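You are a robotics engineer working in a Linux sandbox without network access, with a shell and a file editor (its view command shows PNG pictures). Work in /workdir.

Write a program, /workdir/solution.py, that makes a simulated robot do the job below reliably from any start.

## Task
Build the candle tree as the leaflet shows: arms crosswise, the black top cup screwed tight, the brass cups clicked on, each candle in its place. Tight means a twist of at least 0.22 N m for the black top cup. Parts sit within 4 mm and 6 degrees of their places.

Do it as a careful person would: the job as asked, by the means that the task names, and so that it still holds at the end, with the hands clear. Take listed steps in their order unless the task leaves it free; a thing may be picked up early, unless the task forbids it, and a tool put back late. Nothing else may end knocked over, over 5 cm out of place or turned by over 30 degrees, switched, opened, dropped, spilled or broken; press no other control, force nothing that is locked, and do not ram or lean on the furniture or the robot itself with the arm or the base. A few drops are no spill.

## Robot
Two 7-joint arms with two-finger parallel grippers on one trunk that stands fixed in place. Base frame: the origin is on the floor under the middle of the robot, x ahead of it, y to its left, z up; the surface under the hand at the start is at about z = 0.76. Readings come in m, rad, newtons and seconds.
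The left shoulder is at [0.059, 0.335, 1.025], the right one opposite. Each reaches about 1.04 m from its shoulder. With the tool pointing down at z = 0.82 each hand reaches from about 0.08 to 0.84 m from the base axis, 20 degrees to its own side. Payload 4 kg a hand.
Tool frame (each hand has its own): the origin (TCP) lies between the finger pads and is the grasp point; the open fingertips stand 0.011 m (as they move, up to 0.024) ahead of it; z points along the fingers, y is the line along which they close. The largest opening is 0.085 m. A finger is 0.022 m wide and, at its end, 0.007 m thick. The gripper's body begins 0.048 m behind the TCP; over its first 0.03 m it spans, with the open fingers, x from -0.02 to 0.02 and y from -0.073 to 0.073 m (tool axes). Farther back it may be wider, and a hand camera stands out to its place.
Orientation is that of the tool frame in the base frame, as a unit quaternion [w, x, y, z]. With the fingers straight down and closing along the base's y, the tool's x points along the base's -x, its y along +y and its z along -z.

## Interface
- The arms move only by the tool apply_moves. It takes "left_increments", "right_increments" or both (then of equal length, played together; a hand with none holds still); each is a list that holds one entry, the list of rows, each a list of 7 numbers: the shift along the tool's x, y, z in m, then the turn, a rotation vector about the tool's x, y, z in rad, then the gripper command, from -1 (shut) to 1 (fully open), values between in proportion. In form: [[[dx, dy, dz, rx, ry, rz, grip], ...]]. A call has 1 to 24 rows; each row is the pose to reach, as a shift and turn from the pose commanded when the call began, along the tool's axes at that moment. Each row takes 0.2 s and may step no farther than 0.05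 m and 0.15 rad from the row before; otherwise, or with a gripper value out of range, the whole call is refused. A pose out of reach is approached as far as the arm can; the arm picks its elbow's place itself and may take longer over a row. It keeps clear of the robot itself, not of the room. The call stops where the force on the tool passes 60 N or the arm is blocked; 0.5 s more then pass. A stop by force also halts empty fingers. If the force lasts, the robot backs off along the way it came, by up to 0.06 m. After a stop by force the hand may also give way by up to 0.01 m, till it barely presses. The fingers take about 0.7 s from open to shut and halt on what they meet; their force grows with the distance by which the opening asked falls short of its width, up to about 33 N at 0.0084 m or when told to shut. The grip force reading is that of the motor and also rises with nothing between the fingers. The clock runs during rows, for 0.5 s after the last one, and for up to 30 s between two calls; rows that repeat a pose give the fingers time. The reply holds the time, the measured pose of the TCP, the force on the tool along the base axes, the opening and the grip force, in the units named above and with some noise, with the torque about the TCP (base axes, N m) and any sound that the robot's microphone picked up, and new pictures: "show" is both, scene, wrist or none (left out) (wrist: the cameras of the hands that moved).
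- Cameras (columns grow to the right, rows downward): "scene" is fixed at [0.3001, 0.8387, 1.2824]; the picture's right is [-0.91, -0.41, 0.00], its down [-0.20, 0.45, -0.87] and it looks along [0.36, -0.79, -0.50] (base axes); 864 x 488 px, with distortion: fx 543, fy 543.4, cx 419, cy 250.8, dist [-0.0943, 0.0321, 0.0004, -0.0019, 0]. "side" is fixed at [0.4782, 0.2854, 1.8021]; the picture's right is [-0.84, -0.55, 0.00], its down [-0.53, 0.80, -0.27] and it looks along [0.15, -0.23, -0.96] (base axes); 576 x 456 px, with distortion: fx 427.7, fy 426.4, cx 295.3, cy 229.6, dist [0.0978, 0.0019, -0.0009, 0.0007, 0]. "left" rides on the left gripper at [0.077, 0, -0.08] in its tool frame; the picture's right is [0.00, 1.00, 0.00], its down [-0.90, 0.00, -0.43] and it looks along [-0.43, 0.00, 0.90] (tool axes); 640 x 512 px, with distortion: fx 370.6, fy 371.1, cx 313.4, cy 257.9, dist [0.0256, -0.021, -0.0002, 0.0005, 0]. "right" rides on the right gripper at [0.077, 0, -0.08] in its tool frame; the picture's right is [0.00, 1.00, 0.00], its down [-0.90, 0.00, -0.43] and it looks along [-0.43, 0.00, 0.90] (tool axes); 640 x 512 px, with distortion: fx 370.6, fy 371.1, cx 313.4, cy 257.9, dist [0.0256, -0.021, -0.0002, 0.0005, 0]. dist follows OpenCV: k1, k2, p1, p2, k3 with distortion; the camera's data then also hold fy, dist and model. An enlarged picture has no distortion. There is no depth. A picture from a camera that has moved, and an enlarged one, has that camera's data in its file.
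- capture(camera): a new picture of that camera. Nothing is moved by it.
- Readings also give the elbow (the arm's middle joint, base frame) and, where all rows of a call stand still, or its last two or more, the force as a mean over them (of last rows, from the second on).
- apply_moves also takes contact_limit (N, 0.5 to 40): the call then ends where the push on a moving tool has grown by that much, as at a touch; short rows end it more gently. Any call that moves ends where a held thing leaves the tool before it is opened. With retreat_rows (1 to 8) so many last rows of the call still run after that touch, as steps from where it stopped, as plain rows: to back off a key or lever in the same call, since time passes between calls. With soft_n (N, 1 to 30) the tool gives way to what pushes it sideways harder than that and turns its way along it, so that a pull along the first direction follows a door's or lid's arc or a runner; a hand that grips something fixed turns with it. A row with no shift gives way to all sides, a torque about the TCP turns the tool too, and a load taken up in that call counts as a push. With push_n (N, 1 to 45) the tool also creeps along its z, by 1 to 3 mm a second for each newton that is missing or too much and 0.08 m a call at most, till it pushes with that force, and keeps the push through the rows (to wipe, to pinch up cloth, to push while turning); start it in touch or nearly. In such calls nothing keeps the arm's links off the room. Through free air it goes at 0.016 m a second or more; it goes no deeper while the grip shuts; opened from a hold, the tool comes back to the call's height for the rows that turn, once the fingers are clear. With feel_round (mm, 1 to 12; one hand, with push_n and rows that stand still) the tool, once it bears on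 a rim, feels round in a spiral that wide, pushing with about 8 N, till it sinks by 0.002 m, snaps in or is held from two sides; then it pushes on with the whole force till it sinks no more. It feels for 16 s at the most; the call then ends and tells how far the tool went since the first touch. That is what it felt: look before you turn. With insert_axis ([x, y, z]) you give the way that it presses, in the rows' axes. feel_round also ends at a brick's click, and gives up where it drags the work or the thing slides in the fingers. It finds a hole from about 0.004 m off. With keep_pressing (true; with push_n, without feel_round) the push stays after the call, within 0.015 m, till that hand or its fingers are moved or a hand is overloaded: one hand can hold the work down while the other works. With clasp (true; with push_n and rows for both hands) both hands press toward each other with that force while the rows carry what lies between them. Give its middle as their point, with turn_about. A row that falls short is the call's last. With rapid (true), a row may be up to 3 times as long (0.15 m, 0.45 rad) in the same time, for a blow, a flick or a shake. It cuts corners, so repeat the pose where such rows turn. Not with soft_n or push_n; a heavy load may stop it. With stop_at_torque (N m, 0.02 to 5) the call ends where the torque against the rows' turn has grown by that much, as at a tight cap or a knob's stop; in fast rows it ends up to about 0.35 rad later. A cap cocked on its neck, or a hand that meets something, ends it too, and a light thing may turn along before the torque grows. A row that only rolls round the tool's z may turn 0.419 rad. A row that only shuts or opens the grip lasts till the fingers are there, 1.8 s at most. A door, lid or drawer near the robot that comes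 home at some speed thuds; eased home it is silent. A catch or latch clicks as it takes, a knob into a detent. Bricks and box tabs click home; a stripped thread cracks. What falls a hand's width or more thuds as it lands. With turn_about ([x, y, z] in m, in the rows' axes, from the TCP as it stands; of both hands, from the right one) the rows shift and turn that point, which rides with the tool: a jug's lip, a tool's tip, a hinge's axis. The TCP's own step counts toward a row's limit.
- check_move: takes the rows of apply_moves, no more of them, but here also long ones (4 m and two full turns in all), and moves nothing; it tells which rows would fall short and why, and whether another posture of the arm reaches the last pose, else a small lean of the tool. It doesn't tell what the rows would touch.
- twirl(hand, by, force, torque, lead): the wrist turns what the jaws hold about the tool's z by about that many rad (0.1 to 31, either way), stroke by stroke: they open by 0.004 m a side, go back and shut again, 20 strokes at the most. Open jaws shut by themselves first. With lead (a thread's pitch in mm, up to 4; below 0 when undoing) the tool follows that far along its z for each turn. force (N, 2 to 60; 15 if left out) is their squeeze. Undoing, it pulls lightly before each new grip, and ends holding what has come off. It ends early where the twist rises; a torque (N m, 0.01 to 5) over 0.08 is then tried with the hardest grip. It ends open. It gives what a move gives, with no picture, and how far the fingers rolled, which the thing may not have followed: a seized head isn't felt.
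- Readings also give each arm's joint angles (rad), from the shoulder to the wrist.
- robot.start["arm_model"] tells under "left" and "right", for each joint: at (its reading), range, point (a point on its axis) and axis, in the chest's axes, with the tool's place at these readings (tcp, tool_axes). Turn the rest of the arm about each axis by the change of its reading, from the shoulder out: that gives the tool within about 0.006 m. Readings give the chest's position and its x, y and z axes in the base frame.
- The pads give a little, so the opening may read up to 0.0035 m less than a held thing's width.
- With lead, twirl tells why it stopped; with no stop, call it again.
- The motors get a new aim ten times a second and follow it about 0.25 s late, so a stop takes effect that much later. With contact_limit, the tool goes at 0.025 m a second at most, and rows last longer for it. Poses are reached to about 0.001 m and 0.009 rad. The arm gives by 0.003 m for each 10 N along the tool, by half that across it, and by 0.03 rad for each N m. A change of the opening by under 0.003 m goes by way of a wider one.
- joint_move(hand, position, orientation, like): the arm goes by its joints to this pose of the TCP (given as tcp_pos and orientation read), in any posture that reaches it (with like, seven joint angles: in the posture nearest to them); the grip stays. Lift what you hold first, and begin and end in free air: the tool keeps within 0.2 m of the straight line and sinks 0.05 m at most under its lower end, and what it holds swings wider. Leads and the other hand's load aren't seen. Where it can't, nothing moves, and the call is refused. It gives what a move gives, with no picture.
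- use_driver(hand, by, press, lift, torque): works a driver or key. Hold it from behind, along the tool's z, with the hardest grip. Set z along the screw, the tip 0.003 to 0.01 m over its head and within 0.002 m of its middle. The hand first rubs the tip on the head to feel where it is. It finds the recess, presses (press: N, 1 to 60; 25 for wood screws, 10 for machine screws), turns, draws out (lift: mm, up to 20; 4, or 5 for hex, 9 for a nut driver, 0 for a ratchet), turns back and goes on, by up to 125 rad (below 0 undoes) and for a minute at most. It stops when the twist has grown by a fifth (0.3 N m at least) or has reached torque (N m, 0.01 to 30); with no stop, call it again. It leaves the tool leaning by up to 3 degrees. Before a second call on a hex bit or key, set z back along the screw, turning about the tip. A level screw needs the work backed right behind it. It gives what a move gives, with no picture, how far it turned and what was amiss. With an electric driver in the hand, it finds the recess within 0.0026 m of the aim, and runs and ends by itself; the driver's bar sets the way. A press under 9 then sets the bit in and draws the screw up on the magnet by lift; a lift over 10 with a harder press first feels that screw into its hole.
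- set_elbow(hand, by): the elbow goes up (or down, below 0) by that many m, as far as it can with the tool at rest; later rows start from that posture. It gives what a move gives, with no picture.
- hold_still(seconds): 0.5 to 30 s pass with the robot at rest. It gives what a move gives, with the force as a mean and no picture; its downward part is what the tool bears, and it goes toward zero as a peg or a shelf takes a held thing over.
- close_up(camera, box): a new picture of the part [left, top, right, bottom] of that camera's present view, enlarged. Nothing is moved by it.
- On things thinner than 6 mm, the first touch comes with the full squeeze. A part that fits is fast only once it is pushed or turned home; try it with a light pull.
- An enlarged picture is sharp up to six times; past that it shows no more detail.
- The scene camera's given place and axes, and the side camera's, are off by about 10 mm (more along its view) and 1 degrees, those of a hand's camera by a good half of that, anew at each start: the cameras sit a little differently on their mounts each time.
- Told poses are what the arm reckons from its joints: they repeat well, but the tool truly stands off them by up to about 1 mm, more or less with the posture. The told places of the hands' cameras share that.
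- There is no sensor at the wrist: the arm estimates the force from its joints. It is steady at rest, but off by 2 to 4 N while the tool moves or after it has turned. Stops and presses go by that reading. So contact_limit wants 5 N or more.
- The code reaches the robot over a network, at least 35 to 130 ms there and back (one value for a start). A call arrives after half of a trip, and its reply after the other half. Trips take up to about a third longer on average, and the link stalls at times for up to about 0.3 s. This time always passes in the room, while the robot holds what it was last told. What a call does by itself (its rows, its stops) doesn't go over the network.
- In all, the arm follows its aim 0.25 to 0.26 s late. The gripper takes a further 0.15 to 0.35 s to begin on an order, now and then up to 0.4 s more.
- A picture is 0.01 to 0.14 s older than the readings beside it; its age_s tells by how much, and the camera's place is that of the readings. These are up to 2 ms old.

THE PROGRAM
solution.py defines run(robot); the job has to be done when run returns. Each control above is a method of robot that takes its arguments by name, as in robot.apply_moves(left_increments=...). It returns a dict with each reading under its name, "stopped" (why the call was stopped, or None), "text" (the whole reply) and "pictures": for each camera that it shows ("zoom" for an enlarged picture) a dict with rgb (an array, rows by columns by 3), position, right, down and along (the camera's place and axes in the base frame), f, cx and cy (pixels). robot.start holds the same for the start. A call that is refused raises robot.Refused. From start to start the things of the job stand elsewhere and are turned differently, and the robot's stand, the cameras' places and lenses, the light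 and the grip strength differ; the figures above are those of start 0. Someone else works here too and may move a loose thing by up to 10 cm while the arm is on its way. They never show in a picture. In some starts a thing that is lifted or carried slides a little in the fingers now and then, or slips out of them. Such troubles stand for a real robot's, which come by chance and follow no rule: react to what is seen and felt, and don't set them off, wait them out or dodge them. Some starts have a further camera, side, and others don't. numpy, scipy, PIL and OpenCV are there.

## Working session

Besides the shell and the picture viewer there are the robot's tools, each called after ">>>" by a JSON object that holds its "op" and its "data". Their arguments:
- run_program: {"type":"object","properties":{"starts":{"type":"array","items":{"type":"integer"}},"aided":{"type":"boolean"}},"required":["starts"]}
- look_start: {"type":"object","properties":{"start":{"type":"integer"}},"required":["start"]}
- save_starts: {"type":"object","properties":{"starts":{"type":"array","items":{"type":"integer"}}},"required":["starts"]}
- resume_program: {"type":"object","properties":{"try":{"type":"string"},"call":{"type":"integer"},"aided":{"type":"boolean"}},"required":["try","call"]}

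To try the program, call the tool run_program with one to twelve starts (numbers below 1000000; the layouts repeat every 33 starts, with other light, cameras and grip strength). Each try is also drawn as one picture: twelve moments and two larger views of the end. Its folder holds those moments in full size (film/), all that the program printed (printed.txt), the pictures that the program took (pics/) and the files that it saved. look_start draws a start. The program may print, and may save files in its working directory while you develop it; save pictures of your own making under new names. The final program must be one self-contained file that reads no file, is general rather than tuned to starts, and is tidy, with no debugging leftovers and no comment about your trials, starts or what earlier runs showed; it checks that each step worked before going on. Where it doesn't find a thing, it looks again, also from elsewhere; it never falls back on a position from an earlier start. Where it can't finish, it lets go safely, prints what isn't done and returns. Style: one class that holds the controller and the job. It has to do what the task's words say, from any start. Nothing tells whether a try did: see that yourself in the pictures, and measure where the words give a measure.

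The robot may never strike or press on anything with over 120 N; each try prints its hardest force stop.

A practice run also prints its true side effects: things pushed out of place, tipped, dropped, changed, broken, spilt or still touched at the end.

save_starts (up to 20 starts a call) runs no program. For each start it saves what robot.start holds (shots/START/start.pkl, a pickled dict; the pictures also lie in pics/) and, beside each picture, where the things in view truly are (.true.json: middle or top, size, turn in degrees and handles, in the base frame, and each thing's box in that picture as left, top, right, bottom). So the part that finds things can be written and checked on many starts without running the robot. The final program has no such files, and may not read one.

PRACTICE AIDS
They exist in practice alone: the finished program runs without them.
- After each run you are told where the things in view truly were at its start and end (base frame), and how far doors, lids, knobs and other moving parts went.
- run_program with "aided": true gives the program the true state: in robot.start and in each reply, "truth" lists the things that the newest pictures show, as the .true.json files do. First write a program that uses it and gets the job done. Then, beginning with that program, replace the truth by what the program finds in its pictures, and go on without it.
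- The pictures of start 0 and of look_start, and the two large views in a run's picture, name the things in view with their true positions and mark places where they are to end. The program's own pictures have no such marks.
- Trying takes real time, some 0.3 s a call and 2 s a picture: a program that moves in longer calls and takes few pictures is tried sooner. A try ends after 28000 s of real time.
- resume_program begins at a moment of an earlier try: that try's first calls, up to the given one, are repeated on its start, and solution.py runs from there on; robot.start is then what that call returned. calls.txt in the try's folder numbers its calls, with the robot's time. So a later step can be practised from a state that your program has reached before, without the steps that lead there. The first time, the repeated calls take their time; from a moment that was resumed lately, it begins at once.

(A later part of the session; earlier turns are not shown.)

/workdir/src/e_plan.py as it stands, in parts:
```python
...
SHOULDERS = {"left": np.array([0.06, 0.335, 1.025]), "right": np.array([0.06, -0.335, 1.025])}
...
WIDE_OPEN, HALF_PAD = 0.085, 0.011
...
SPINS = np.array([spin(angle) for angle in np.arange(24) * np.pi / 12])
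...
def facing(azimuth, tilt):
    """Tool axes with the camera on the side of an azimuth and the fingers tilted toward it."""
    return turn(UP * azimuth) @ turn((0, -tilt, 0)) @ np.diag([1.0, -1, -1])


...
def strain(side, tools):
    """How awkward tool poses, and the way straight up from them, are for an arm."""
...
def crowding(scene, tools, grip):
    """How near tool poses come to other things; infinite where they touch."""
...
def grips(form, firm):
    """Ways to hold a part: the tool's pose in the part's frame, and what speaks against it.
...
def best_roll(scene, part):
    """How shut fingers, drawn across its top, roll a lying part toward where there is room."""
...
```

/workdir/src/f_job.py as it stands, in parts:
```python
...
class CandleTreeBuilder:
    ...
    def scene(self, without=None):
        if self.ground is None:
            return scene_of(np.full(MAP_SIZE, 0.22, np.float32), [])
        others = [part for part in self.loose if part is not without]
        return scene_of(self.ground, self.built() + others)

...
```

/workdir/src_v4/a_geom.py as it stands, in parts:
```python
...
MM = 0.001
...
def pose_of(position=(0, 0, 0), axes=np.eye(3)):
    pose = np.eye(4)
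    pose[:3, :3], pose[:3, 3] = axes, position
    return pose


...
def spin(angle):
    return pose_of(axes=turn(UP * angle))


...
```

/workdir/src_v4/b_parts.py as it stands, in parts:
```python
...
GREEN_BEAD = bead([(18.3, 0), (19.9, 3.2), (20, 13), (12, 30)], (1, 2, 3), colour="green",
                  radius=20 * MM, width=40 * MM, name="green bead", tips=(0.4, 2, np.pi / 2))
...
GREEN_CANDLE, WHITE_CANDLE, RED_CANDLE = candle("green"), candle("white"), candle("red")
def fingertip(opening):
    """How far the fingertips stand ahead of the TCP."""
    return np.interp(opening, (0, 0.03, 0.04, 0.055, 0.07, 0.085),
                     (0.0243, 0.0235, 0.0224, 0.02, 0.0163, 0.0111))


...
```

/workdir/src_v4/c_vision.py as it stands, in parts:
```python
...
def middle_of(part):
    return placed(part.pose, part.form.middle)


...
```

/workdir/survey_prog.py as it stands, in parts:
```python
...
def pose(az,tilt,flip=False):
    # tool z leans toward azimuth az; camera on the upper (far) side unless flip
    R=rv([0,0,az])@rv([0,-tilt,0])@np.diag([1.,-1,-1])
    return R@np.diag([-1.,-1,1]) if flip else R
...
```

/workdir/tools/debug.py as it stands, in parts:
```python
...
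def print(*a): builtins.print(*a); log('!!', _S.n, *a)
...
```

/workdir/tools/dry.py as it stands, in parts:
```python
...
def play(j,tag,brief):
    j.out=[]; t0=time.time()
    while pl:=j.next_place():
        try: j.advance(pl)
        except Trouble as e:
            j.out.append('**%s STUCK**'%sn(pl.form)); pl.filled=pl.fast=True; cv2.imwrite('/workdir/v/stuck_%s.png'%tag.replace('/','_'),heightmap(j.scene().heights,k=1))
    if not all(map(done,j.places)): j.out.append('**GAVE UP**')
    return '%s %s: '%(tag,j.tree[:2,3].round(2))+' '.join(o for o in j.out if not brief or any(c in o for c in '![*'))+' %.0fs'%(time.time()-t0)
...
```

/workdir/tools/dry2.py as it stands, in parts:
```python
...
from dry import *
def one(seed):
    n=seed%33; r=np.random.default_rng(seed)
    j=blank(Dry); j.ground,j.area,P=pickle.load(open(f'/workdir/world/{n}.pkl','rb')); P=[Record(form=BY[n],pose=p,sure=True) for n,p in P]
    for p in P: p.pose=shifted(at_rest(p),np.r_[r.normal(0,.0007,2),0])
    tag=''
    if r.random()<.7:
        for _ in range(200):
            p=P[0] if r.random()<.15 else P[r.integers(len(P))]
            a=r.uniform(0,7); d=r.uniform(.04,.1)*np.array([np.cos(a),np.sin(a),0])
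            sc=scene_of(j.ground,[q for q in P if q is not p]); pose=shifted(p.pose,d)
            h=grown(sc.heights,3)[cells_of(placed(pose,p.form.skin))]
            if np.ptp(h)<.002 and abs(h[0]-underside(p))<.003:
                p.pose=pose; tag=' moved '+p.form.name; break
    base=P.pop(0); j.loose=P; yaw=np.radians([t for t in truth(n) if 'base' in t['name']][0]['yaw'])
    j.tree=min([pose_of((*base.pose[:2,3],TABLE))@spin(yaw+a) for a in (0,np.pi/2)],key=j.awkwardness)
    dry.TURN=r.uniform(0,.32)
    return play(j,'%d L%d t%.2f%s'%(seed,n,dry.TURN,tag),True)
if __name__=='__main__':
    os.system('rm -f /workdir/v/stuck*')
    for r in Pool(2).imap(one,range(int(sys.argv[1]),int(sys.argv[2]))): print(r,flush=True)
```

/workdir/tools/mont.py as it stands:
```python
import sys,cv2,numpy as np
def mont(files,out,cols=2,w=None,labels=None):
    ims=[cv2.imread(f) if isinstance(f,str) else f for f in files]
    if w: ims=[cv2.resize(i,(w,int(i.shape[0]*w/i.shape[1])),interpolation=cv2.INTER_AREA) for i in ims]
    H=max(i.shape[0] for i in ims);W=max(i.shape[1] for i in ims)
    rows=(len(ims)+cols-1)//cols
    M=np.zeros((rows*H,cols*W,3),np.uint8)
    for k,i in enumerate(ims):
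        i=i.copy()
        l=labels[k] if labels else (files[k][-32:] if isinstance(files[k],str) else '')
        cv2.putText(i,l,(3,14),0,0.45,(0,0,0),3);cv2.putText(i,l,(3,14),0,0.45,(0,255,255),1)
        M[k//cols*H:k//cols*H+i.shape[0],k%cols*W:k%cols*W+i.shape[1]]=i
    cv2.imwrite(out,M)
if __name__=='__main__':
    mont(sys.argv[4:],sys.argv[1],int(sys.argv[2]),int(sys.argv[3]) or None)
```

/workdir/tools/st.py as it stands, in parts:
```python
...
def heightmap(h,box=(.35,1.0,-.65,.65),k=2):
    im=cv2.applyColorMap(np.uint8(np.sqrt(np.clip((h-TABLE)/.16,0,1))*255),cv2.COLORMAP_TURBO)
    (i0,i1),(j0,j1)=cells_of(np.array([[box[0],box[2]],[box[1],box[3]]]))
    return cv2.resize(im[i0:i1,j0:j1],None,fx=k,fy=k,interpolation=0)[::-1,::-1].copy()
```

```bash
cd /workdir && cat src/a_geom.py src/c_vision.py
```

```text
"""Builds the candle tree of the leaflet with two arms and their hand cameras."""
from contextlib import suppress
from functools import cache
from itertools import product
from types import SimpleNamespace as Record

import cv2
import numpy as np
from scipy.spatial.transform import Rotation

UP = np.array([0.0, 0.0, 1.0])
MM = 0.001
TABLE = 0.76


# ---------------------------------------------------------------------------------------------
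# Poses (4 x 4 matrices)
# ---------------------------------------------------------------------------------------------

def norm(vectors):
    return np.linalg.norm(vectors, axis=-1)


def unit(vectors):
    return vectors / (norm(vectors)[..., None] + 1e-12)


def turn(vector):
    return Rotation.from_rotvec(np.array(vector, float)).as_matrix()


def turn_of(matrix):
    return Rotation.from_matrix(matrix[..., :3, :3]).as_rotvec()


def pose_of(position=(0, 0, 0), axes=np.eye(3)):
    pose = np.eye(4)
    pose[:3, :3], pose[:3, 3] = axes, position
    return pose


def inverse(pose):
    return np.linalg.inv(pose)


def placed(pose, points):
    return np.asarray(points) @ pose[:3, :3].T + pose[:3, 3]


def shifted(pose, shift):
    return pose_of(shift) @ pose


def turned(pose, vector, about):
    axes = turn(vector)
    return pose_of(about - axes @ about, axes) @ pose


def spin(angle):
    return pose_of(axes=turn(UP * angle))


def heading(vector):
    return np.arctan2(vector[..., 1], vector[..., 0])


def on_table(pose):
    return pose_of((*pose[:2, 3], TABLE)) @ spin(heading(pose[:3, 0]))


def wrapped(angle, period=2 * np.pi):
    return (angle + period / 2) % period - period / 2


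def lean(pose):
    return np.arccos(np.clip(pose[2, 2], -1, 1))


def swing(start, end):
    """The shortest turn that takes one direction to another."""
    axis = np.cross(start, end)
    return unit(axis) * np.arctan2(norm(axis), start @ end)


# ---------------------------------------------------------------------------------------------
# Shapes
# ---------------------------------------------------------------------------------------------

def solid(profile, creases=(), core=(0, 0), at=(0, 0), facets=16, weight=1, hollow=False):
    """A profile of (radius, height) in mm, swept round a rectangle, as samples of its edges."""
    profile = np.array(profile, float)
    angles = (np.arange(4)[:, None] + np.linspace(0, 1, facets + 1)).ravel() * np.pi / 2
    hubs = np.repeat([(1, 1), (-1, 1), (-1, -1), (1, -1)], facets + 1, 0) * core + at
    if not any(core):
        angles = np.arange(4 * facets) * np.pi / 2 / facets
        hubs = hubs[:len(angles)]
    spokes = np.stack([np.cos(angles), np.sin(angles), 0 * angles], 1)
    mesh = (np.pad(hubs, ((0, 0), (0, 1)))[:, None] + spokes[:, None] * profile[:, :1]
            + UP * profile[:, 1:])
    slopes = unit(np.diff(profile, axis=0))
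    faces = unit(spokes + np.roll(spokes, -1, 0))[:, None] * slopes[:, 1:] - UP * slopes[:, :1]
    edges = []
    for k in range(len(mesh)):
        for j in range(len(slopes)):
            if j and slopes[j - 1, 0] * slopes[j, 1] > slopes[j - 1, 1] * slopes[j, 0]:
                edges.append((mesh[k - 1, j], mesh[k, j], *faces[k - 1, j - 1:j + 1], j in creases))
            if slopes[j, 1] > 0.1:
                edges.append((mesh[k, j], mesh[k, j + 1], faces[k - 1, j], faces[k, j], False))
    samples = []
    for start, end, one, other, crease in edges:
        length = norm(end - start)
        count = int(np.ceil(length / 2.5))
        samples += [[*(start + (end - start) * (i + 0.5) / count) * MM, *(end - start) / length,
                     *one, *other, crease, weight * length / count] for i in range(count)]
    section = np.zeros((600, 300), np.uint8)
    if not hollow:
        cv2.fillPoly(section, [np.int32(np.round((profile + [0, 1]) * 4))], 1)
    return Record(edges=np.array(samples), core=np.array(core) * MM, at=np.r_[at, 0] * MM,
                  section=cv2.erode(section, np.ones((3, 3))) > 0)


def within(solids, points):
    """Which of the points, given in the shape's own frame, lie in its material."""
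    found = np.zeros(points.shape[:-1], bool)
    for body in solids:
        (x, y, z), (half_x, half_y) = np.moveaxis(points - body.at, -1, 0), body.core
        radius = np.hypot(np.maximum(abs(x) - half_x, 0), np.maximum(abs(y) - half_y, 0))
        found |= body.section[np.clip(z * 4000 + 4.5, 0, 599).astype(int),
                              np.minimum(radius * 4000 + 0.5, 299).astype(int)]
    return found


def shape(*solids, reversible=False, tips=(np.pi / 2,), **facts):
    """A kind of part. Tips are the angles at which it rests when it has toppled."""
    edges = np.vstack([body.edges for body in solids])
    low, high = edges[:, :3].min(0), edges[:, :3].max(0)
    grid = np.stack(np.meshgrid(*map(np.arange, low, high, [2 * MM] * 3)), -1).reshape(-1, 3)
    middle = UP * high[2] / 2
    return Record(solids=solids, edges=edges, skin=np.r_[edges[:, :3], grid[within(solids, grid)]],
                  height=high[2], middle=middle, reach=norm(edges[:, :3] - middle).max(),
                  reversible=reversible, tips=tips, **facts)


def assembly(parts):
    """Upright parts, square to each other, as one shape. Those with play only hide the others."""
    solids = []
    for part in parts:
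        axes = part.pose[:3, :3]
        for body in part.form.solids:
            edges = body.edges[:0 if part.form.sort in ("bead", "candle") else None].copy()
            edges[:, :12] = (edges[:, :12].reshape(-1, 3) @ axes.T).reshape(-1, 12)
            edges[:, :3] += part.pose[:3, 3]
            solids.append(Record(edges=edges, core=np.abs(axes[:2, :2] @ body.core),
                                 at=placed(part.pose, body.at), section=body.section))
    return shape(*solids, sort="base", name="tree")


def outline(form, pose, eye):
    """Visible edge points of a shape, their outward normals, lengths and which are silhouette."""
    eye = placed(inverse(pose), eye)
    edges = form.edges
    rays = unit(eye - edges[:, :3])
    front = (rays[:, None] * edges[:, 6:12].reshape(-1, 2, 3)).sum(2) > 0
    rim = front[:, 0] != front[:, 1]
    keep = np.flatnonzero(rim | front.all(1) & (edges[:, 12] > 0))
    steps = np.geomspace(0.8 * MM, max(50 * MM, 0.8 * form.height), 24)[:, None]
    keep = keep[~within(form.solids, edges[keep, None, :3] + rays[keep, None] * steps).any(1)]
    edges = edges[keep]
    normals = unit(np.cross(edges[:, 3:6], rays[keep]))
    normals *= np.sign((normals * (edges[:, 6:9] + edges[:, 9:12])).sum(1) + 1e-9)[:, None]
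    lengths = edges[:, 13] * norm(np.cross(edges[:, 3:6], rays[keep]))
    return placed(pose, edges[:, :3]), normals @ pose[:3, :3].T, lengths, rim[keep]
from b_parts import *  #-


# ---------------------------------------------------------------------------------------------
# Pictures
# ---------------------------------------------------------------------------------------------

MOUNT = pose_of((0.0769, 0, -0.079), turn((0, -0.4448, 0)) @ turn(UP * np.pi / 2))
CELL = 2 * MM
MAP_CORNER = np.array([0.2, -0.8])
MAP_SIZE = (440, 840)


def view_of(picture):
    """A picture without distortion, at several scales, with its lens."""
    lens = np.array([[picture["f"], 0, picture["cx"] - 0.5],
                     [0, picture.get("fy", picture["f"]), picture["cy"] - 0.5], [0, 0, 1]])
    image = np.asarray(picture["rgb"], np.float32)
    if picture.get("dist") is not None:
        maps = cv2.initUndistortRectifyMap(lens, np.array(picture["dist"], float), None, lens,
                                           image.shape[1::-1], cv2.CV_32F)
        image = cv2.remap(image, *maps, cv2.INTER_CUBIC, borderMode=cv2.BORDER_REPLICATE)
    levels = [cv2.GaussianBlur(np.clip(image, 0, 255), (0, 0), 0.6)]
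    for _ in range(4):
        levels.append(cv2.pyrDown(levels[-1]))
    return Record(levels=levels, lens=lens, size=np.array(image.shape[1::-1]), pose=MOUNT,
                  clear=np.ones(image.shape[:2], np.uint8), tone=np.zeros(3))


def project(view, points):
    pixels = (points - view.pose[:3, 3]) @ view.pose[:3, :3] @ view.lens.T
    return pixels[..., :2] / np.maximum(pixels[..., 2:], 0.005)


def sampled(image, pixels, **how):
    return cv2.remap(image, pixels.astype(np.float32), None, cv2.INTER_LINEAR, **how)


def paint(mask, view, points, value):
    hull = cv2.convexHull(np.int32(np.round(project(view, points))))
    cv2.fillConvexPoly(mask, hull, value)
    cv2.polylines(mask, [hull], True, value, 3)


def disc(radius):
    return np.uint8(np.hypot(*np.mgrid[-radius:radius + 1, -radius:radius + 1]) < radius + 0.45)


def grown(image, radius):
    return cv2.dilate(image + np.uint8(0), disc(radius))


def shrunk(image, radius):
    return cv2.erode(image + np.uint8(0), disc(radius))


def tones(colours):
    """Redness, yellowness and lightness on a logarithmic scale."""
    return np.log(colours + 8) @ np.float32([[1, 0, 1 / 3], [-1, 1, 1 / 3], [0, -1, 1 / 3]])


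def situate(view, mount, tool, opening, table_tone):
    """Gives a view its place in the room, its fingers' mask and the table's tone in it."""
    view.pose = mount
    for box in finger_boxes(opening):
        for side in (1, -1):
            paint(view.clear, view, corners(*box) * (1, side, 1), 0)
    view.pose, view.tool = tool @ mount, tool
    seen = tones(view.levels[3]).reshape(-1, 3)
    table = seen[(np.abs(seen - table_tone) < (0.05, 0.05, 0.6)).all(1)]
    view.tone = np.median(table, 0) if len(table) > 0.15 * len(seen) else table_tone
    return view


def tinted(colour, view, colours):
    """Which pixels show a material, judged against the tone of the table."""
    red, yellow, light = np.moveaxis(tones(colours) - view.tone, -1, 0)
    grey = (np.abs(red + 0.12) < 0.11) & (np.abs(yellow - red) < 0.1)
    return {"red": lambda: (red > 0.35) & (yellow < 0.05),
            "green": lambda: (red < -0.3) & (yellow > 0),
            "brass": lambda: (yellow - red > 0.17) & (red > -0.14) & (yellow > 0.1),
            "white": lambda: (red > -0.175) & (red < -0.05) & (np.abs(yellow + 0.03) < 0.105)
            & (light > -0.2) & (yellow - red + 0.15 * light > 0.035),
            "black": lambda: grey & (light < -0.55),
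            "slate": lambda: grey & (red < -0.06) & (red > -0.2) & (light < 0),
            "walnut": lambda: (red > 0.03) & (red < 0.3) & (np.abs(yellow - red + 0.11) < 0.065),
            "beech": lambda: (red > 0) & (red < 0.2) & (yellow > 0.1) & (yellow - red > 0.03),
            "mat": lambda: (red < -0.14) & (red > -0.33) & (yellow < -0.11) & (light > -0.7),
            "table": lambda: (np.abs(red) < 0.075) & (np.abs(yellow - 0.85 * red) < 0.04)
            & (light > -0.9)}[colour]()


def edges_near(view, points, normals, reach):
    """Offsets and strengths of the picture's edges along each normal, and the colours inside."""
    shown = sampled(view.clear, project(view, points[None]))[0] + 1e-6
    depth = np.average((points - view.pose[:3, 3]) @ view.pose[:3, 2], weights=shown)
    pixel = max(depth, 0.03) / view.lens[0, 0]
    reach = max(reach, 2 * pixel)
    level = int(np.clip(np.log2(reach / pixel / 5), 0, len(view.levels) - 1))
    step = 0.7 * pixel * 2 ** level
    count = int(np.ceil(reach / step)) + 3
    along = np.arange(-count, count + 1) * step
    pixels = project(view, points[:, None] + normals[:, None] * along[:, None])
    seen = sampled(view.clear, pixels[:, count - 2:count + 3]).all(1)
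    colours = sampled(view.levels[level], pixels / 2 ** level, borderMode=cv2.BORDER_REPLICATE)
    change = norm(colours[:, 3:-1] - colours[:, 1:-3])
    before, here, after = change[:, :-2], change[:, 1:-1], change[:, 2:]
    peak = (here > before) & (here >= after) & seen[:, None]
    fraction = np.clip((after - before) / (4 * here - 2 * before - 2 * after + 1e-6), -0.5, 0.5)
    return Record(offset=along[3:-3] + step * fraction, seen=seen, pixel=pixel, reach=reach,
                  strength=peak * here / (norm(colours[:, 3:-3]) + 60), inner=colours[:, :-6])


def best_edges(found, expected=0.0):
    """For each point the distance to its likeliest edge, and how far that can be trusted."""
    miss = found.offset - np.reshape(expected, (-1, 1))
    merit = np.minimum(found.strength, 0.25) ** 0.7 * np.exp(-2 * (miss / found.reach) ** 2)
    choice = np.arange(len(miss)), merit.argmax(1)
    trust = np.clip(found.strength[choice] / 0.07 - 0.25, 0, 1)
    return miss[choice], trust / (1 + (2.5 * miss[choice] / found.reach) ** 2) ** 2


def find_mount(views):
    """Where a camera sits on its hand, from the edges of the open fingers' pads."""
    lines = [((11, 44.14, -25), (11, 44.14, 6), 16), ((11, 49.23, -25), (11, 49.23, 6), 16),
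             ((11, 45, -26.18), (11, 48.3, -26.18), 4), ((-7, 42.6, 11.14), (7, 42.6, 11.14), 10),
             ((-10.81, 42.6, -22), (-10.81, 42.6, 6), 12)]
    samples = np.array([np.multiply([point * MM, unit(np.subtract(end, start))], (1, side, 1))
                        for side in (1, -1) for start, end, count in lines
                        for point in np.linspace(start, end, count)])
    points, tangents = samples[:, 0], samples[:, 1]
    view = Record(**vars(views[0]))
    view.levels = [np.mean(same, 0) for same in zip(*(each.levels for each in views))]
    normals = unit(np.cross(tangents, points - MOUNT[:3, 3]))
    shifts = np.mgrid[-12:13, -12:13, -20:21].reshape(3, -1).T * MM
    light = np.log(view.levels[1].mean(2) + 20)
    one, other = (sampled(light, project(view, points + side * normals - shifts[:, None]) / 2,
                          borderMode=cv2.BORDER_REPLICATE) for side in (-MM, MM))
    view.pose = shifted(MOUNT, shifts[np.minimum(np.abs(one - other), 0.35).sum(1).argmax()])
    for reach in (2, 1.5, 1, 1, 0.7, 0.7):
        eye = view.pose[:3, 3]
        normals = unit(np.cross(tangents, points - eye))
        miss, trust = best_edges(edges_near(view, points, normals, reach * MM))
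        slope = -np.hstack([normals, np.cross(points - eye, normals)])
        step = np.linalg.solve(slope.T * trust @ slope + 2e-4 * np.eye(6), slope.T @ (trust * miss))
        view.pose = shifted(turned(view.pose, step[3:], eye), step[:3])
    return view.pose, trust.mean()


def fit(form, pose, views, reaches, spread, prior=None):
    """Moves a shape till its edges lie on those of the views.

    The search narrows through reaches (mm). Spread tells how far the pose may be from the prior:
    three shifts in mm and three turns in rad. Blur may swell the outline, and of several views each
    may be a little off by itself. Quality is the share of the silhouette that was found; evidence
    also counts the creases, and ranks different attitudes at one place.
    """
    prior = pose if prior is None else prior
    far = np.array([norm(view.pose[:3, 3] - pose[:3, 3]) for view in views])
    slack = far * (1.5e-3 if len(views) > 1 else 1e-6)
    swell = 0.3 * np.mean(far / [view.lens[0, 0] for view in views])
    stiffness = np.r_[np.array(spread) * (MM, MM, MM, 1, 1, 1), swell, np.repeat(slack, 2)] ** -2.0
    step = np.zeros(len(stiffness))
    for reach in reaches:
        middle = placed(pose, form.middle)
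        matches = []
        for index, view in enumerate(views):
            points, normals, lengths, rim = outline(form, pose, view.pose[:3, 3])
            found = edges_near(view, points, normals, reach * MM + 1.5 * slack[index])
            found.reach = max(reach * MM, 2 * found.pixel)
            if form.sort != "base":
                inside = tinted(form.colour, view, found.inner[rim])
                found.strength[rim] *= np.where(inside, 1, 0.5)
            slope = np.zeros((len(points), len(step)))
            slope[:, :7] = np.c_[normals, np.cross(points - middle, normals), rim]
            slope[:, 7 + 2 * index:9 + 2 * index] = normals @ view.pose[:3, :2]
            matches.append((found, slope, lengths * found.seen, rim))
        strayed, step[:6] = np.zeros(len(step)), 0
        strayed[:6] = *(middle - placed(prior, form.middle)), *turn_of(pose @ inverse(prior))
        for _ in range(3):
            normal, pull, tally = np.diag(stiffness), -stiffness * (strayed + step), []
            for found, slope, lengths, rim in matches:
                miss, trust = best_edges(found, slope @ step)
                weight = 0.5 * trust * lengths / ((0.25 * found.reach) ** 2 + (0.15 * MM) ** 2)
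                normal, pull = normal + slope.T * weight @ slope, pull + slope.T @ (weight * miss)
                tally.append((trust[rim] @ lengths[rim] / max(lengths[rim].sum(), 40),
                              (trust - np.where(rim, 0.5, 0.2)) @ lengths))
            step += np.linalg.solve(normal, pull)
        pose = shifted(turned(pose, step[3:6], middle), step[:3])
    quality, evidence = np.mean(sorted(tally)[-3:], 0)
    return Record(form=form, pose=pose, quality=quality, evidence=evidence)


def refit(part, view, spread):
    """Fits a part from several first guesses, since its rings are easily taken for each other."""
    tries = [fit(part.form, part.pose, [view], (5, 3, 2, 1.2, 0.8, 0.6), spread)]
    for nudge in ((0, 0, 0), (0, 2, 0), (0, -2, 0), (0, 0, 4), (0, 0, -4)):
        guess = shifted(part.pose, view.pose[:3, :3] @ nudge * MM)
        tries.append(fit(part.form, guess, [view], (1.5, 1.2, 0.8, 0.6), spread, part.pose))
    return max(tries, key=lambda each: each.evidence)


# ---------------------------------------------------------------------------------------------
# Finding the parts on the table
# ---------------------------------------------------------------------------------------------

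def from_above(view, mask, height):
    """A picture's mask, laid on the map's cells at a height over the table."""
    plane = np.array([[0, CELL, MAP_CORNER[0]], [CELL, 0, MAP_CORNER[1]], [0, 0, TABLE + height]])
    plane[:, 2] -= view.pose[:3, 3]
    return cv2.warpPerspective(mask.astype(np.uint8), view.lens @ view.pose[:3, :3].T @ plane,
                               MAP_SIZE[::-1], flags=cv2.INTER_NEAREST | cv2.WARP_INVERSE_MAP)


def patches(views, height, radius, half_length=0.0):
    """Places and headings where the views' masks agree on a round or oblong patch, best first."""
    votes = sum(from_above(view, view.mask & view.clear, height) for view in views)
    voters = sum(from_above(view, view.clear, height) for view in views)
    share = cv2.pyrDown(np.float32(votes / np.maximum(voters, 1.5)))
    size = int((half_length + radius + 0.02) / CELL / 2)
    x, y = np.mgrid[-size:size + 1, -size:size + 1] * 2 * CELL
    angles = np.linspace(0, np.pi, 1 + int(half_length * 450), endpoint=False)
    scores = []
    for angle in angles:
        along, across = x * np.cos(angle) + y * np.sin(angle), y * np.cos(angle) - x * np.sin(angle)
        beyond = np.hypot(np.maximum(np.abs(along) - half_length, 0), across) - radius
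        body, ring = beyond < 0, (beyond > 0.003) & (beyond < 0.015)
        scores.append(cv2.filter2D(share, -1, body / body.sum() - ring / ring.sum()))
    best, angle = np.max(scores, 0), angles[np.argmax(scores, 0)]
    cells = np.argwhere((best > 0.2) & (best >= cv2.dilate(best, np.ones((7, 7)))))
    cells = cells[np.argsort(-best[tuple(cells.T)])]
    return [(MAP_CORNER + cell * 2 * CELL, angle[tuple(cell)]) for cell in cells]


def attitudes(form, middle, angle, lying=False):
    """Poses in which a part may be at a place, the usual one first."""
    if form.sort == "arm":
        turns = [(0, (roll, 0, 0)) for roll in (0, 0.35, -0.35, 0.7, -0.7, 1.57, -1.57, 2.6, -2.6)]
    elif form.sort == "candle" and lying:
        turns = [(0, (0, tip, 0)) for tip in (1.57, -1.57, 1.1, -1.1, 2, -2)]
    elif form.sort in ("base", "candle"):
        turns = [(0, (0, 0, 0))]
    else:
        turns = [(0, (0, 0, 0)), (0, (0, np.pi, 0))]
        turns += [(yaw, (0, tip, 0)) for tip in form.tips for yaw in np.arange(12) * np.pi / 6]
    return [pose_of(middle, turn(UP * (angle + yaw)) @ turn(tip)) @ pose_of(-form.middle)
            for yaw, tip in turns]


def guesses(form, views, count):
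    """Groups of poses in which a part may be, one group for each patch of its colour."""
    def at(seen, middle, half_length=0.0):
        return [attitudes(form, np.r_[place, TABLE + middle], angle, half_length > 0)
                for place, angle in patches(views, seen, form.radius, half_length)[:count]]

    if form is BASE:
        return at(0.01, form.height / 2)
    if form.sort == "arm":
        return at(0.018, 0.018, form.span)
    if form.sort == "candle":
        return at(0.072, 0.045) + at(0.016, 0.016, 0.027)
    return at(form.height / 2 + 0.004, form.height / 2 + 0.004)


def middle_of(part):
    return placed(part.pose, part.form.middle)


def spine(part):
    """Points along the longest line through a part."""
    form = part.form
    half = ((form.span, 0, 0) if form.sort == "arm"
            else UP * max(form.height / 2 - form.radius, 0))
    return placed(part.pose, form.middle + np.linspace(-1, 1, 15)[:, None] * half)


def gap(one, other):
    return norm(spine(one)[:, None] - spine(other)).min() - one.form.radius - other.form.radius


def underside(part):
    return placed(part.pose, part.form.edges[:, :3])[:, 2].min()


def in_sight(view, part):
    """The share of a part that a view takes in."""
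    points = placed(part.pose, part.form.edges[None, ::25, :3])
    return sampled(view.clear, project(view, points)).mean()


def best_views(views, part, count=4):
    """The nearest views that show most of a part."""
    costs = [(norm(view.pose[:3, 3] - part.pose[:3, 3]) - 0.4 * share, index)
             for index, view in enumerate(views) if (share := in_sight(view, part)) > 0.6]
    return [views[index] for _, index in sorted(costs)[:count]]


def shadow_of(parts, view):
    """The pixels of a view that some parts fill."""
    mask = np.zeros_like(view.clear)
    for part in parts:
        for body in part.form.solids:
            paint(mask, view, placed(part.pose, body.edges[:, :3]), 1)
    return mask


def cover(part, view):
    """How much more of a part's colour shows within its outline than right around it."""
    body = np.zeros_like(view.clear)
    paint(body, view, placed(part.pose, part.form.solids[0].edges[:, :3]), 1)
    inside, ring = shrunk(body, 2) & view.clear, (grown(body, 4) - body) & view.clear
    return cv2.mean(view.mask, inside)[0] - cv2.mean(view.mask, ring)[0]


def studs_show(part, views):
    tops = placed(part.pose, [(side * part.form.span, 0, part.form.height) for side in (1, -1)])
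    window = np.mgrid[-9:10, -9:10].reshape(2, -1).T
    brass = [tinted("brass", view, sampled(view.levels[0], project(view, tops)[:, None] + window))
             for view in views]
    return (np.sum(brass, 2).mean(0) > 8).all()


def best_fit(form, poses, views):
    """The attitude that fits best; the others are tried only if the first leaves doubt."""
    spread = (8, 8, 0.5, 0.003, 0.003, 0.001) if form is BASE else (8, 8, 4, 0.3, 0.3, 0.3)
    usual, *others = poses
    tries = [fit(form, usual, views, (8, 8, 5, 4, 3, 2, 1.5), spread)]
    tries[0].evidence += 10 * (lean(usual) < 1 and form.sort != "arm")
    if form.sort == "arm" and studs_show(tries[0], views):
        others = [pose for pose in others if lean(pose) < 1]
    if tries[0].quality < 0.8 or lean(usual) > 1:
        rough = [fit(form, pose, views, (8, 5, 3), spread) for pose in others]
        tries += [fit(form, each.pose, views, (4, 3, 2, 1.5), spread)
                  for each in sorted(rough, key=lambda each: -each.evidence)[:3]]
    return max(tries, key=lambda each: (underside(each) > TABLE - 8 * MM, each.evidence))


def find(form, views, count, known):
    """The parts of one form that lie about apart from the known ones, likeliest first."""
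    for view in views:
        mask = np.uint8(tinted(form.colour, view, view.levels[0]) > shadow_of(known, view))
        widest = 1.7 * form.radius * view.lens[0, 0] / (view.pose[2, 3] - TABLE)
        narrow = cv2.distanceTransform(mask, cv2.DIST_L2, 5) < widest
        view.mask = mask * (cv2.distanceTransform(np.uint8(narrow), cv2.DIST_L2, 5) > 1.4 * widest)
    found = []
    for poses in guesses(form, views, count + 5):
        near = best_views(views, Record(form=form, pose=poses[0]))
        if len(near) > 1:
            part = best_fit(form, poses, near)
            part.rank = part.quality * np.median([cover(part, view) for view in near])
            part.rank *= max(in_sight(view, part) for view in near) ** 2
            part.rank += 0.25 * (form.sort == "arm" and studs_show(part, near))
            if known:
                away = norm((middle_of(part) - middle_of(known[0])) * (2, 1, 0))
                part.rank *= np.interp(away, (0.5, 0.75), (1, 0.55))
            found.append(part)
    kept = []
    for part in sorted(found, key=lambda each: -each.rank):
        if all(gap(part, other) > -16 * MM for other in kept + known):
            kept.append(part)
    return kept
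```

```bash
cd /workdir; wc -l v/dry2.txt; grep '\*\*\|!' v/dry2.txt | cut -c1-300
```

```text
123 v/dry2.txt
0 L0 t0.28 moved white candle [0.71 0.11]: [grca 90>0 3.9 0.62,-0.37] **whca STUCK** 10s
33 L0 t0.27 moved white bead [0.71 0.11]: [grca 90>0 3.9 0.62,-0.37] [whca 90>0 5.4 0.62,0.57] brcu r6.5/+6! 10s
45 L12 t0.06 moved green candle [0.74 0.09]: **reca STUCK** 10s
66 L0 t0.23 moved green bead [0.71 0.11]: [grca 90>0 4.0 0.62,-0.37] **whca STUCK** 10s
99 L0 t0.19 moved base [0.75 0.15]: brcu r6.6/+6! [grca 90>0 4.3 0.62,0.02] [whca 90>90 4.4 0.62,-0.02] 11s
122 L23 t0.29 moved long arm [0.65 0.01]: **grca STUCK** 10s
```

```bash
cd /workdir && sleep 100; ls v/stuck*; python tools/mont.py v/m.png 2 700 v/stuck*; grep ' L0 \| L12 \| L23 ' v/dry2.txt | cut -c1-250; tail -9 v/dry2.txt | cut -c1-200
```

```text
v/stuck_0 L0 t0.28 moved white candle.png
v/stuck_122 L23 t0.29 moved long arm.png
v/stuck_45 L12 t0.06 moved green candle.png
v/stuck_66 L0 t0.23 moved green bead.png
0 L0 t0.28 moved white candle [0.71 0.11]: [grca 90>0 3.9 0.62,-0.37] **whca STUCK** 10s
12 L12 t0.06 [0.74 0.09]: [reca 90>90 5.3 0.62,0.28] 11s
23 L23 t0.13 moved red candle [0.65 0.01]: [grca 90>90 3.1 0.64,-0.25] 16s
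33 L0 t0.27 moved white bead [0.71 0.11]: [grca 90>0 3.9 0.62,-0.37] [whca 90>0 5.4 0.62,0.57] brcu r6.5/+6! 10s
45 L12 t0.06 moved green candle [0.74 0.09]: **reca STUCK** 10s
56 L23 t0.11 moved green bead [0.65 0.01]: [grca 90>90 3.1 0.64,-0.25] 12s
66 L0 t0.23 moved green bead [0.71 0.11]: [grca 90>0 4.0 0.62,-0.37] **whca STUCK** 10s
78 L12 t0.08 [0.74 0.09]: [reca 90>90 5.3 0.62,0.28] 13s
89 L23 t0.11 moved red bead [0.65 0.01]: [grca 90>90 3.1 0.64,-0.25] 16s
99 L0 t0.19 moved base [0.75 0.15]: brcu r6.6/+6! [grca 90>0 4.3 0.62,0.02] [whca 90>90 4.4 0.62,-0.02] 11s
111 L12 t0.07 [0.74 0.09]: [reca 90>90 5.3 0.62,0.28] 12s
122 L23 t0.29 moved long arm [0.65 0.01]: **grca STUCK** 10s
122 L23 t0.29 moved long arm [0.65 0.01]: **grca STUCK** 10s
123 L24 t0.01 moved white candle [0.61 0.07]: [grca 90>0 3.2 0.63,-0.43] [whca 90>90 2.0 0.58,-0.25] 30s
124 L25 t0.14 [ 0.72 -0.06]: [reca 90>90 5.4 0.61,-0.49] [shar 24>0 1.6 0.61,0.44] 14s
125 L26 t0.20 [ 0.48 -0.01]: [loar 17>0 1.5 0.57,0.51] [grca 90>90 2.1 0.48,-0.29] 36s
126 L27 t0.11 moved green candle [ 0.63 -0.02]: [reca 90>90 2.3 0.60,-0.49] 28s
127 L28 t0.08 moved brass cup [ 0.63 -0.02]:  13s
128 L29 t0.31 moved red bead [ 0.61 -0.01]: [whca 90>90 2.0 0.60,-0.24] 19s
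129 L30 t0.09 moved base [0.7  0.09]: [grca 57>0 1.2 0.55,-0.21] [reca 90>90 2.0 0.58,-0.24] [grca 90>90 2.0 0.58,-0.25] 38s
130 L31 t0.13 moved red bead [0.73 0.11]:  11s
```

View /workdir/v/m.png

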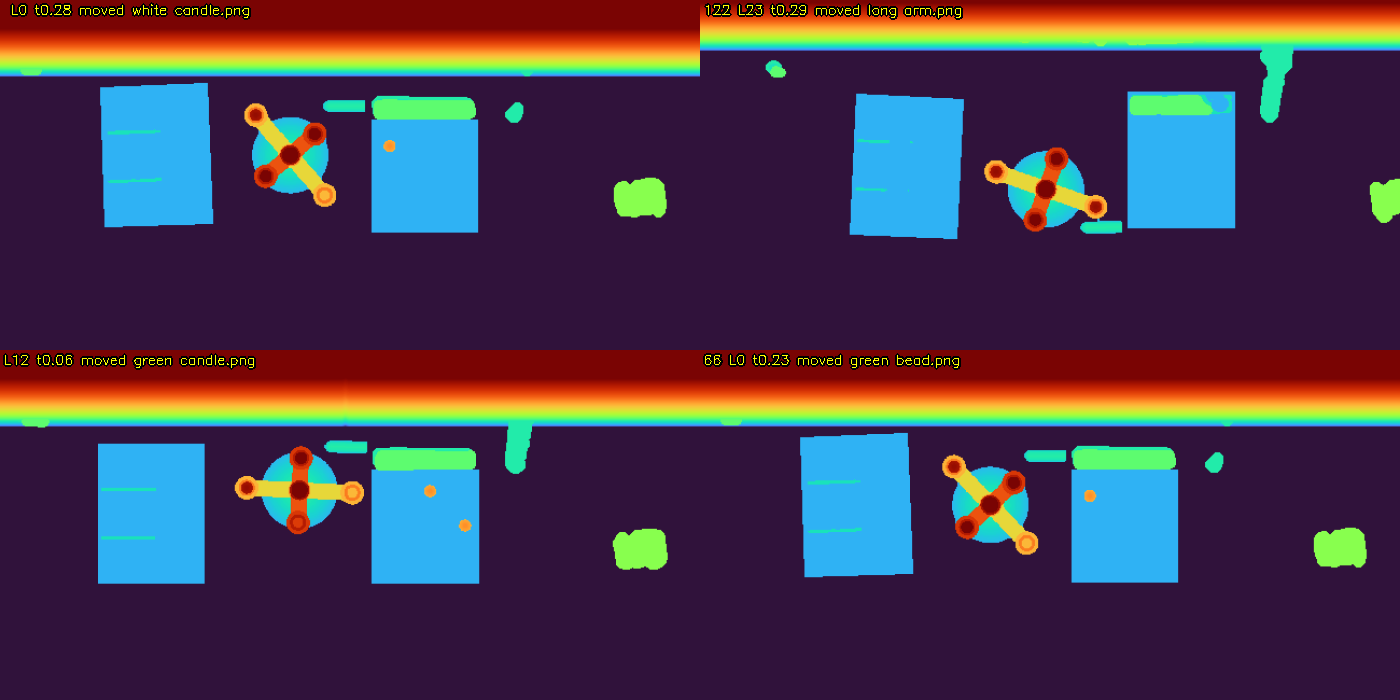

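```bash
cd /workdir/tools && python - <<'E'
s=open('dry2.py').read()
s=s.replace("def one(seed):\n","def make(seed):\n").replace("    return play(j,'%d L%d t%.2f%s'%(seed,n,dry.TURN,tag),True)\n","    return j,'%d L%d t%.2f%s'%(seed,n,dry.TURN,tag)\ndef one(seed): return play(*make(seed),True)\n")
s=s.replace("range(int(sys.argv[1]),int(sys.argv[2]))","eval(sys.argv[1])")
open('dry2.py','w').write(s)
E
cat > t5.py <<'E'
from dry2 import *
for seed in (45,12):
    j,tag=make(seed)
    for pl in j.steps[0]: pl.filled=True
    j.loose=[p for p in j.loose if p.form is not GREEN_BEAD]
    p=[p for p in j.loose if p.form is RED_CANDLE][0]
    print(tag,middle_of(p),p.pose[:3,2],j.tree[:3,3])
    sc=j.scene(p)
    out=[]
    for g in grips(p.form,False):
        tools=p.pose@SPINS@g.pose
        cr=crowding(sc,tools,g)
        for side in SHOULDERS:
            st=strain(side,tools)
            for k in np.flatnonzero(np.isfinite(st+cr)): out.append((round(g.cost+st[k]+cr[k],1),side,round(g.cost,1),round(st[k],1),round(cr[k],1),tools[k][:3,2].round(2).tolist(),(g.pose[:3,3]*1e3).round().tolist()))
    for o in sorted(out)[:10]: print(*o)
    print('roll',best_roll(sc,p))
E
python t5.py
```

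```text
45 L12 t0.06 moved green candle [0.819 0.007 0.77 ] [ 0.015  1.    -0.   ] [0.738 0.093 0.76 ]
roll namespace(side='right', grip=namespace(width=0.0, gape=0.0), press=array([[ 0.823,  0.259,  0.505,  0.816],
       [ 0.221, -0.966,  0.135,  0.006],
       [ 0.523,  0.   , -0.853,  0.803],
       [ 0.   ,  0.   ,  0.   ,  1.   ]]), shift=array([ 0.028, -0.   ,  0.   ]))
12 L12 t0.06 [0.82  0.007 0.77 ] [ 0.015  1.    -0.   ] [0.739 0.094 0.76 ]
4.8 right 2.8 1.6 0.4 [0.22, 0.54, -0.81] [-22.0, 0.0, 30.0]
6.2 right 2.8 1.9 1.5 [0.22, 0.54, -0.81] [22.0, 0.0, 30.0]
6.4 right 3.1 1.5 1.8 [0.22, 0.54, -0.81] [-22.0, 0.0, 16.0]
6.7 right 3.1 1.8 1.8 [0.22, 0.54, -0.81] [22.0, 0.0, 16.0]
roll namespace(side='right', grip=namespace(width=0.0, gape=0.0), press=array([[ 0.503,  0.707,  0.497,  0.813],
       [ 0.503, -0.707,  0.497,  0.001],
       [ 0.703,  0.   , -0.711,  0.801],
       [ 0.   ,  0.   ,  0.   ,  1.   ]]), shift=array([ 0.028, -0.   ,  0.   ]))
```

```bash
cd /workdir/tools && cat > t6.py <<'E'
from dry2 import *
form=RED_CANDLE
def grip(tilt, low, offset, cost=0, width=form.width, gape=None, azimuth=0.0):
        axes = facing(azimuth, tilt)
        touch = offset * MM, 0, low * MM + HALF_PAD * np.abs(axes[2]).sum()
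        return Record(pose=pose_of(touch - axes[:, 2] * (fingertip(width) - HALF_PAD), axes),
                      width=width, gape=gape or max(width + 0.013, 2 * form.radius + 0.008), cost=cost)
j,tag=make(45)
for pl in j.steps[0]: pl.filled=True
j.loose=[p for p in j.loose if p.form is not GREEN_BEAD]
p=[p for p in j.loose if p.form is RED_CANDLE][0]
sc=j.scene(p)
cv2.imwrite('/workdir/v/h.png',heightmap(j.scene().heights,box=(.5,.95,-.35,.3),k=3))
f=lambda c:'%4.1f'%c if c<np.inf else '   .'
for tilt in (.55,.66,.78,.9,1,1.12):
  for low in (22,36):
    for depth in (6,3.5):
        shy = HALF_PAD / MM * (abs(np.sin(tilt)) + abs(np.cos(tilt))) - depth
        g=grip(tilt,low,-shy,gape=form.width+.006)
        T=np.array([p.pose@spin(a)@g.pose for a in np.radians(np.arange(0,360,5))])
        T=T[(T[:,2,2]<0)&(T[:,0,2]>-.05)&(T[:,0,2]<-T[:,2,2]*.65)]; T=T[np.argsort(T[:,0,2])]
        print(tilt,low,depth,'cr',*map(f,crowding(sc,T,g)),' st',*map(f,strain('right',T)))
E
python t6.py
```

```text
0.55 22 6 cr    .    .    .    .    .    .    .  st    .    .    .    .    .    .    .
0.55 22 3.5 cr    .    .    .    .    .    .    .  st    .    .    .    .    .    .    .
0.55 36 6 cr    .    .    .    .    .    .    .  st    .    .    .    .    .    .    .
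0.55 36 3.5 cr    .    .    .    .    .    .    .  st    .    .    .    .    .    .    .
0.66 22 6 cr    .    .    .    .    .    .    .  st    .    .    .    .    .    .    .
0.66 22 3.5 cr    .    .    .    .    .    .    .  st    .    .    .    .    .    .    .
0.66 36 6 cr    .    .    .    .    .    .    .  st    .    .    .    .    .    .    .
0.66 36 3.5 cr    .    .    .    .    .    .    .  st    .    .    .    .    .    .    .
0.78 22 6 cr    .    .    .    .    .    .    .  st    .    .    .    .    .    .    .
0.78 22 3.5 cr    .    .    .    .    .    .    .  st    .    .    .    .    .    .    .
0.78 36 6 cr    .    .    .    .    .    .    .  st    .    .    .    .    .    .    .
0.78 36 3.5 cr    .    .    .    .    .    .    .  st    .    .    .    .    .    .    .
0.9 22 6 cr    .    .    .    .    .    .    .  st    .    .    .    .    .    .    .
0.9 22 3.5 cr    .    .    .    .    .    .    .  st    .    .    .    .    .    .    .
0.9 36 6 cr    .    .    .    .    .    .    .  st    .    .    .    .    .    .    .
0.9 36 3.5 cr    .    .    .    .    .    .    .  st    .    .    .    .    .    .    .
1 22 6 cr    .    .    .    .    .    .    .  st    .    .    .    .    .    .    .
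1 22 3.5 cr    .    .    .    .    .    .    .  st    .    .    .    .    .    .    .
1 36 6 cr    .    .    .    .    .    .    .  st    .    .    .    .    .    .    .
1 36 3.5 cr    .    .    .    .    .    .    .  st    .    .    .    .    .    .    .
1.12 22 6 cr    .  1.5    .    .    .    .    .  st    .    .    .    .    .    .    .
1.12 22 3.5 cr    .  1.5  1.5    .    .    .    .  st    .    .    .    .    .    .    .
1.12 36 6 cr    .    .    .    .    .    .    .  st    .    .    .    .    .    .    .
1.12 36 3.5 cr    .    .    .    .    .    .    .  st    .    .    .    .    .    .    .
```

View /workdir/v/h.png

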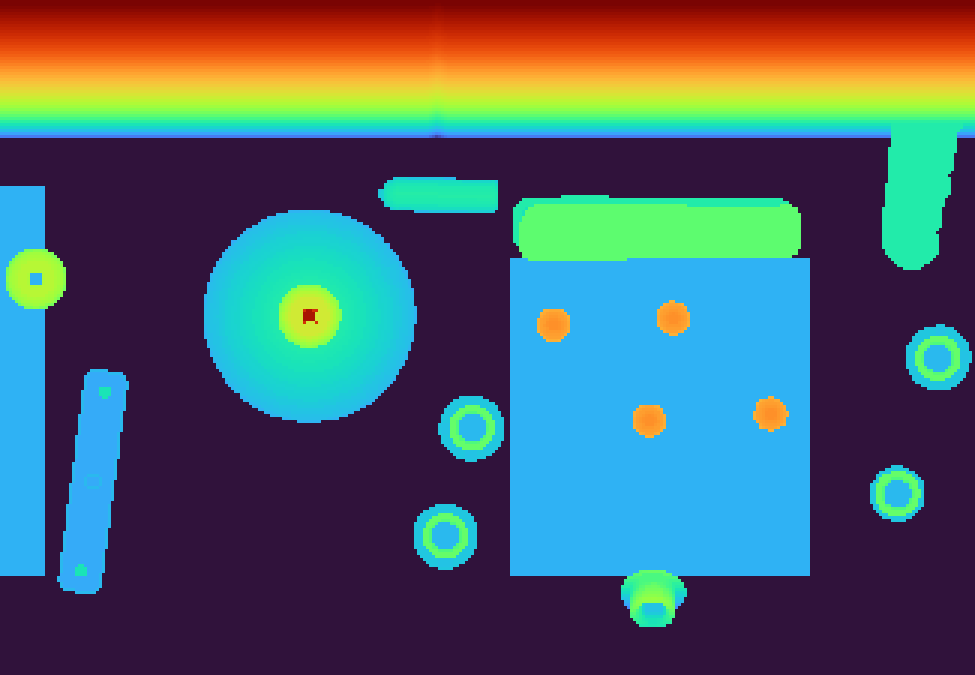

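```bash
cd /workdir/tools && sed -i 's/for tilt in (.55,.66,.78,.9,1,1.12)/for tilt in (2,2.15,2.28,2.4,2.55)/' t6.py && python t6.py
```

```text
2 22 6 cr  1.8  1.5    .    .    .    .    .  st    .    .    .    .  0.9  0.3  0.2
2 22 3.5 cr  1.8  0.4  1.5    .    .    .    .  st    .    .    .    .  0.9  0.3  0.2
2 36 6 cr    .  1.5    .    .    .    .    .  st    .    .    .    .  1.1  0.4  0.2
2 36 3.5 cr    .  0.4  0.4  0.7    .    .    .  st    .    .    .    .  1.1  0.3  0.2
2.15 22 6 cr    .    .    .    .    .    .    .  st    .    .    .  1.6  0.6  0.2  0.3
2.15 22 3.5 cr    .    .    .    .    .    .    .  st    .    .    .  1.6  0.6  0.2  0.3
2.15 36 6 cr    .  1.5    .    .    .    .    .  st    .    .    .  1.7  0.8  0.2  0.2
2.15 36 3.5 cr    .  1.5  1.5    .    .    .    .  st    .    .    .  1.7  0.7  0.2  0.2
2.28 22 6 cr    .    .    .    .    .    .    .  st    .    .    .  1.4  0.6  0.3  0.3
2.28 22 3.5 cr    .    .    .    .    .    .    .  st    .    .    .  1.4  0.5  0.3  0.3
2.28 36 6 cr    .    .    .    .    .    .    .  st    .    .    .  1.6  0.7  0.2  0.3
2.28 36 3.5 cr    .    .    .    .    .    .    .  st    .    .    .  1.5  0.7  0.2  0.3
2.4 22 6 cr    .    .    .    .    .    .    .    .  st    .    .    .    .  1.4  0.7  0.3  0.3
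2.4 22 3.5 cr    .    .    .    .    .    .    .    .  st    .    .    .    .  1.4  0.6  0.3  0.3
2.4 36 6 cr    .    .    .    .    .    .    .    .  st    .    .    .    .  1.5  0.8  0.3  0.3
2.4 36 3.5 cr    .    .    .    .    .    .    .    .  st    .    .    .    .  1.5  0.7  0.3  0.3
2.55 22 6 cr    .    .    .    .    .    .    .    .  st    .    .    .    .  1.7  1.0  0.4  0.3
2.55 22 3.5 cr    .    .    .    .    .    .    .    .  st    .    .    .    .  1.6  1.0  0.4  0.3
2.55 36 6 cr    .    .    .    .    .    .    .    .  st    .    .    .    .  1.7  1.1  0.5  0.3
2.55 36 3.5 cr    .    .    .    .    .    .    .    .  st    .    .    .    .  1.7  1.1  0.4  0.3
```

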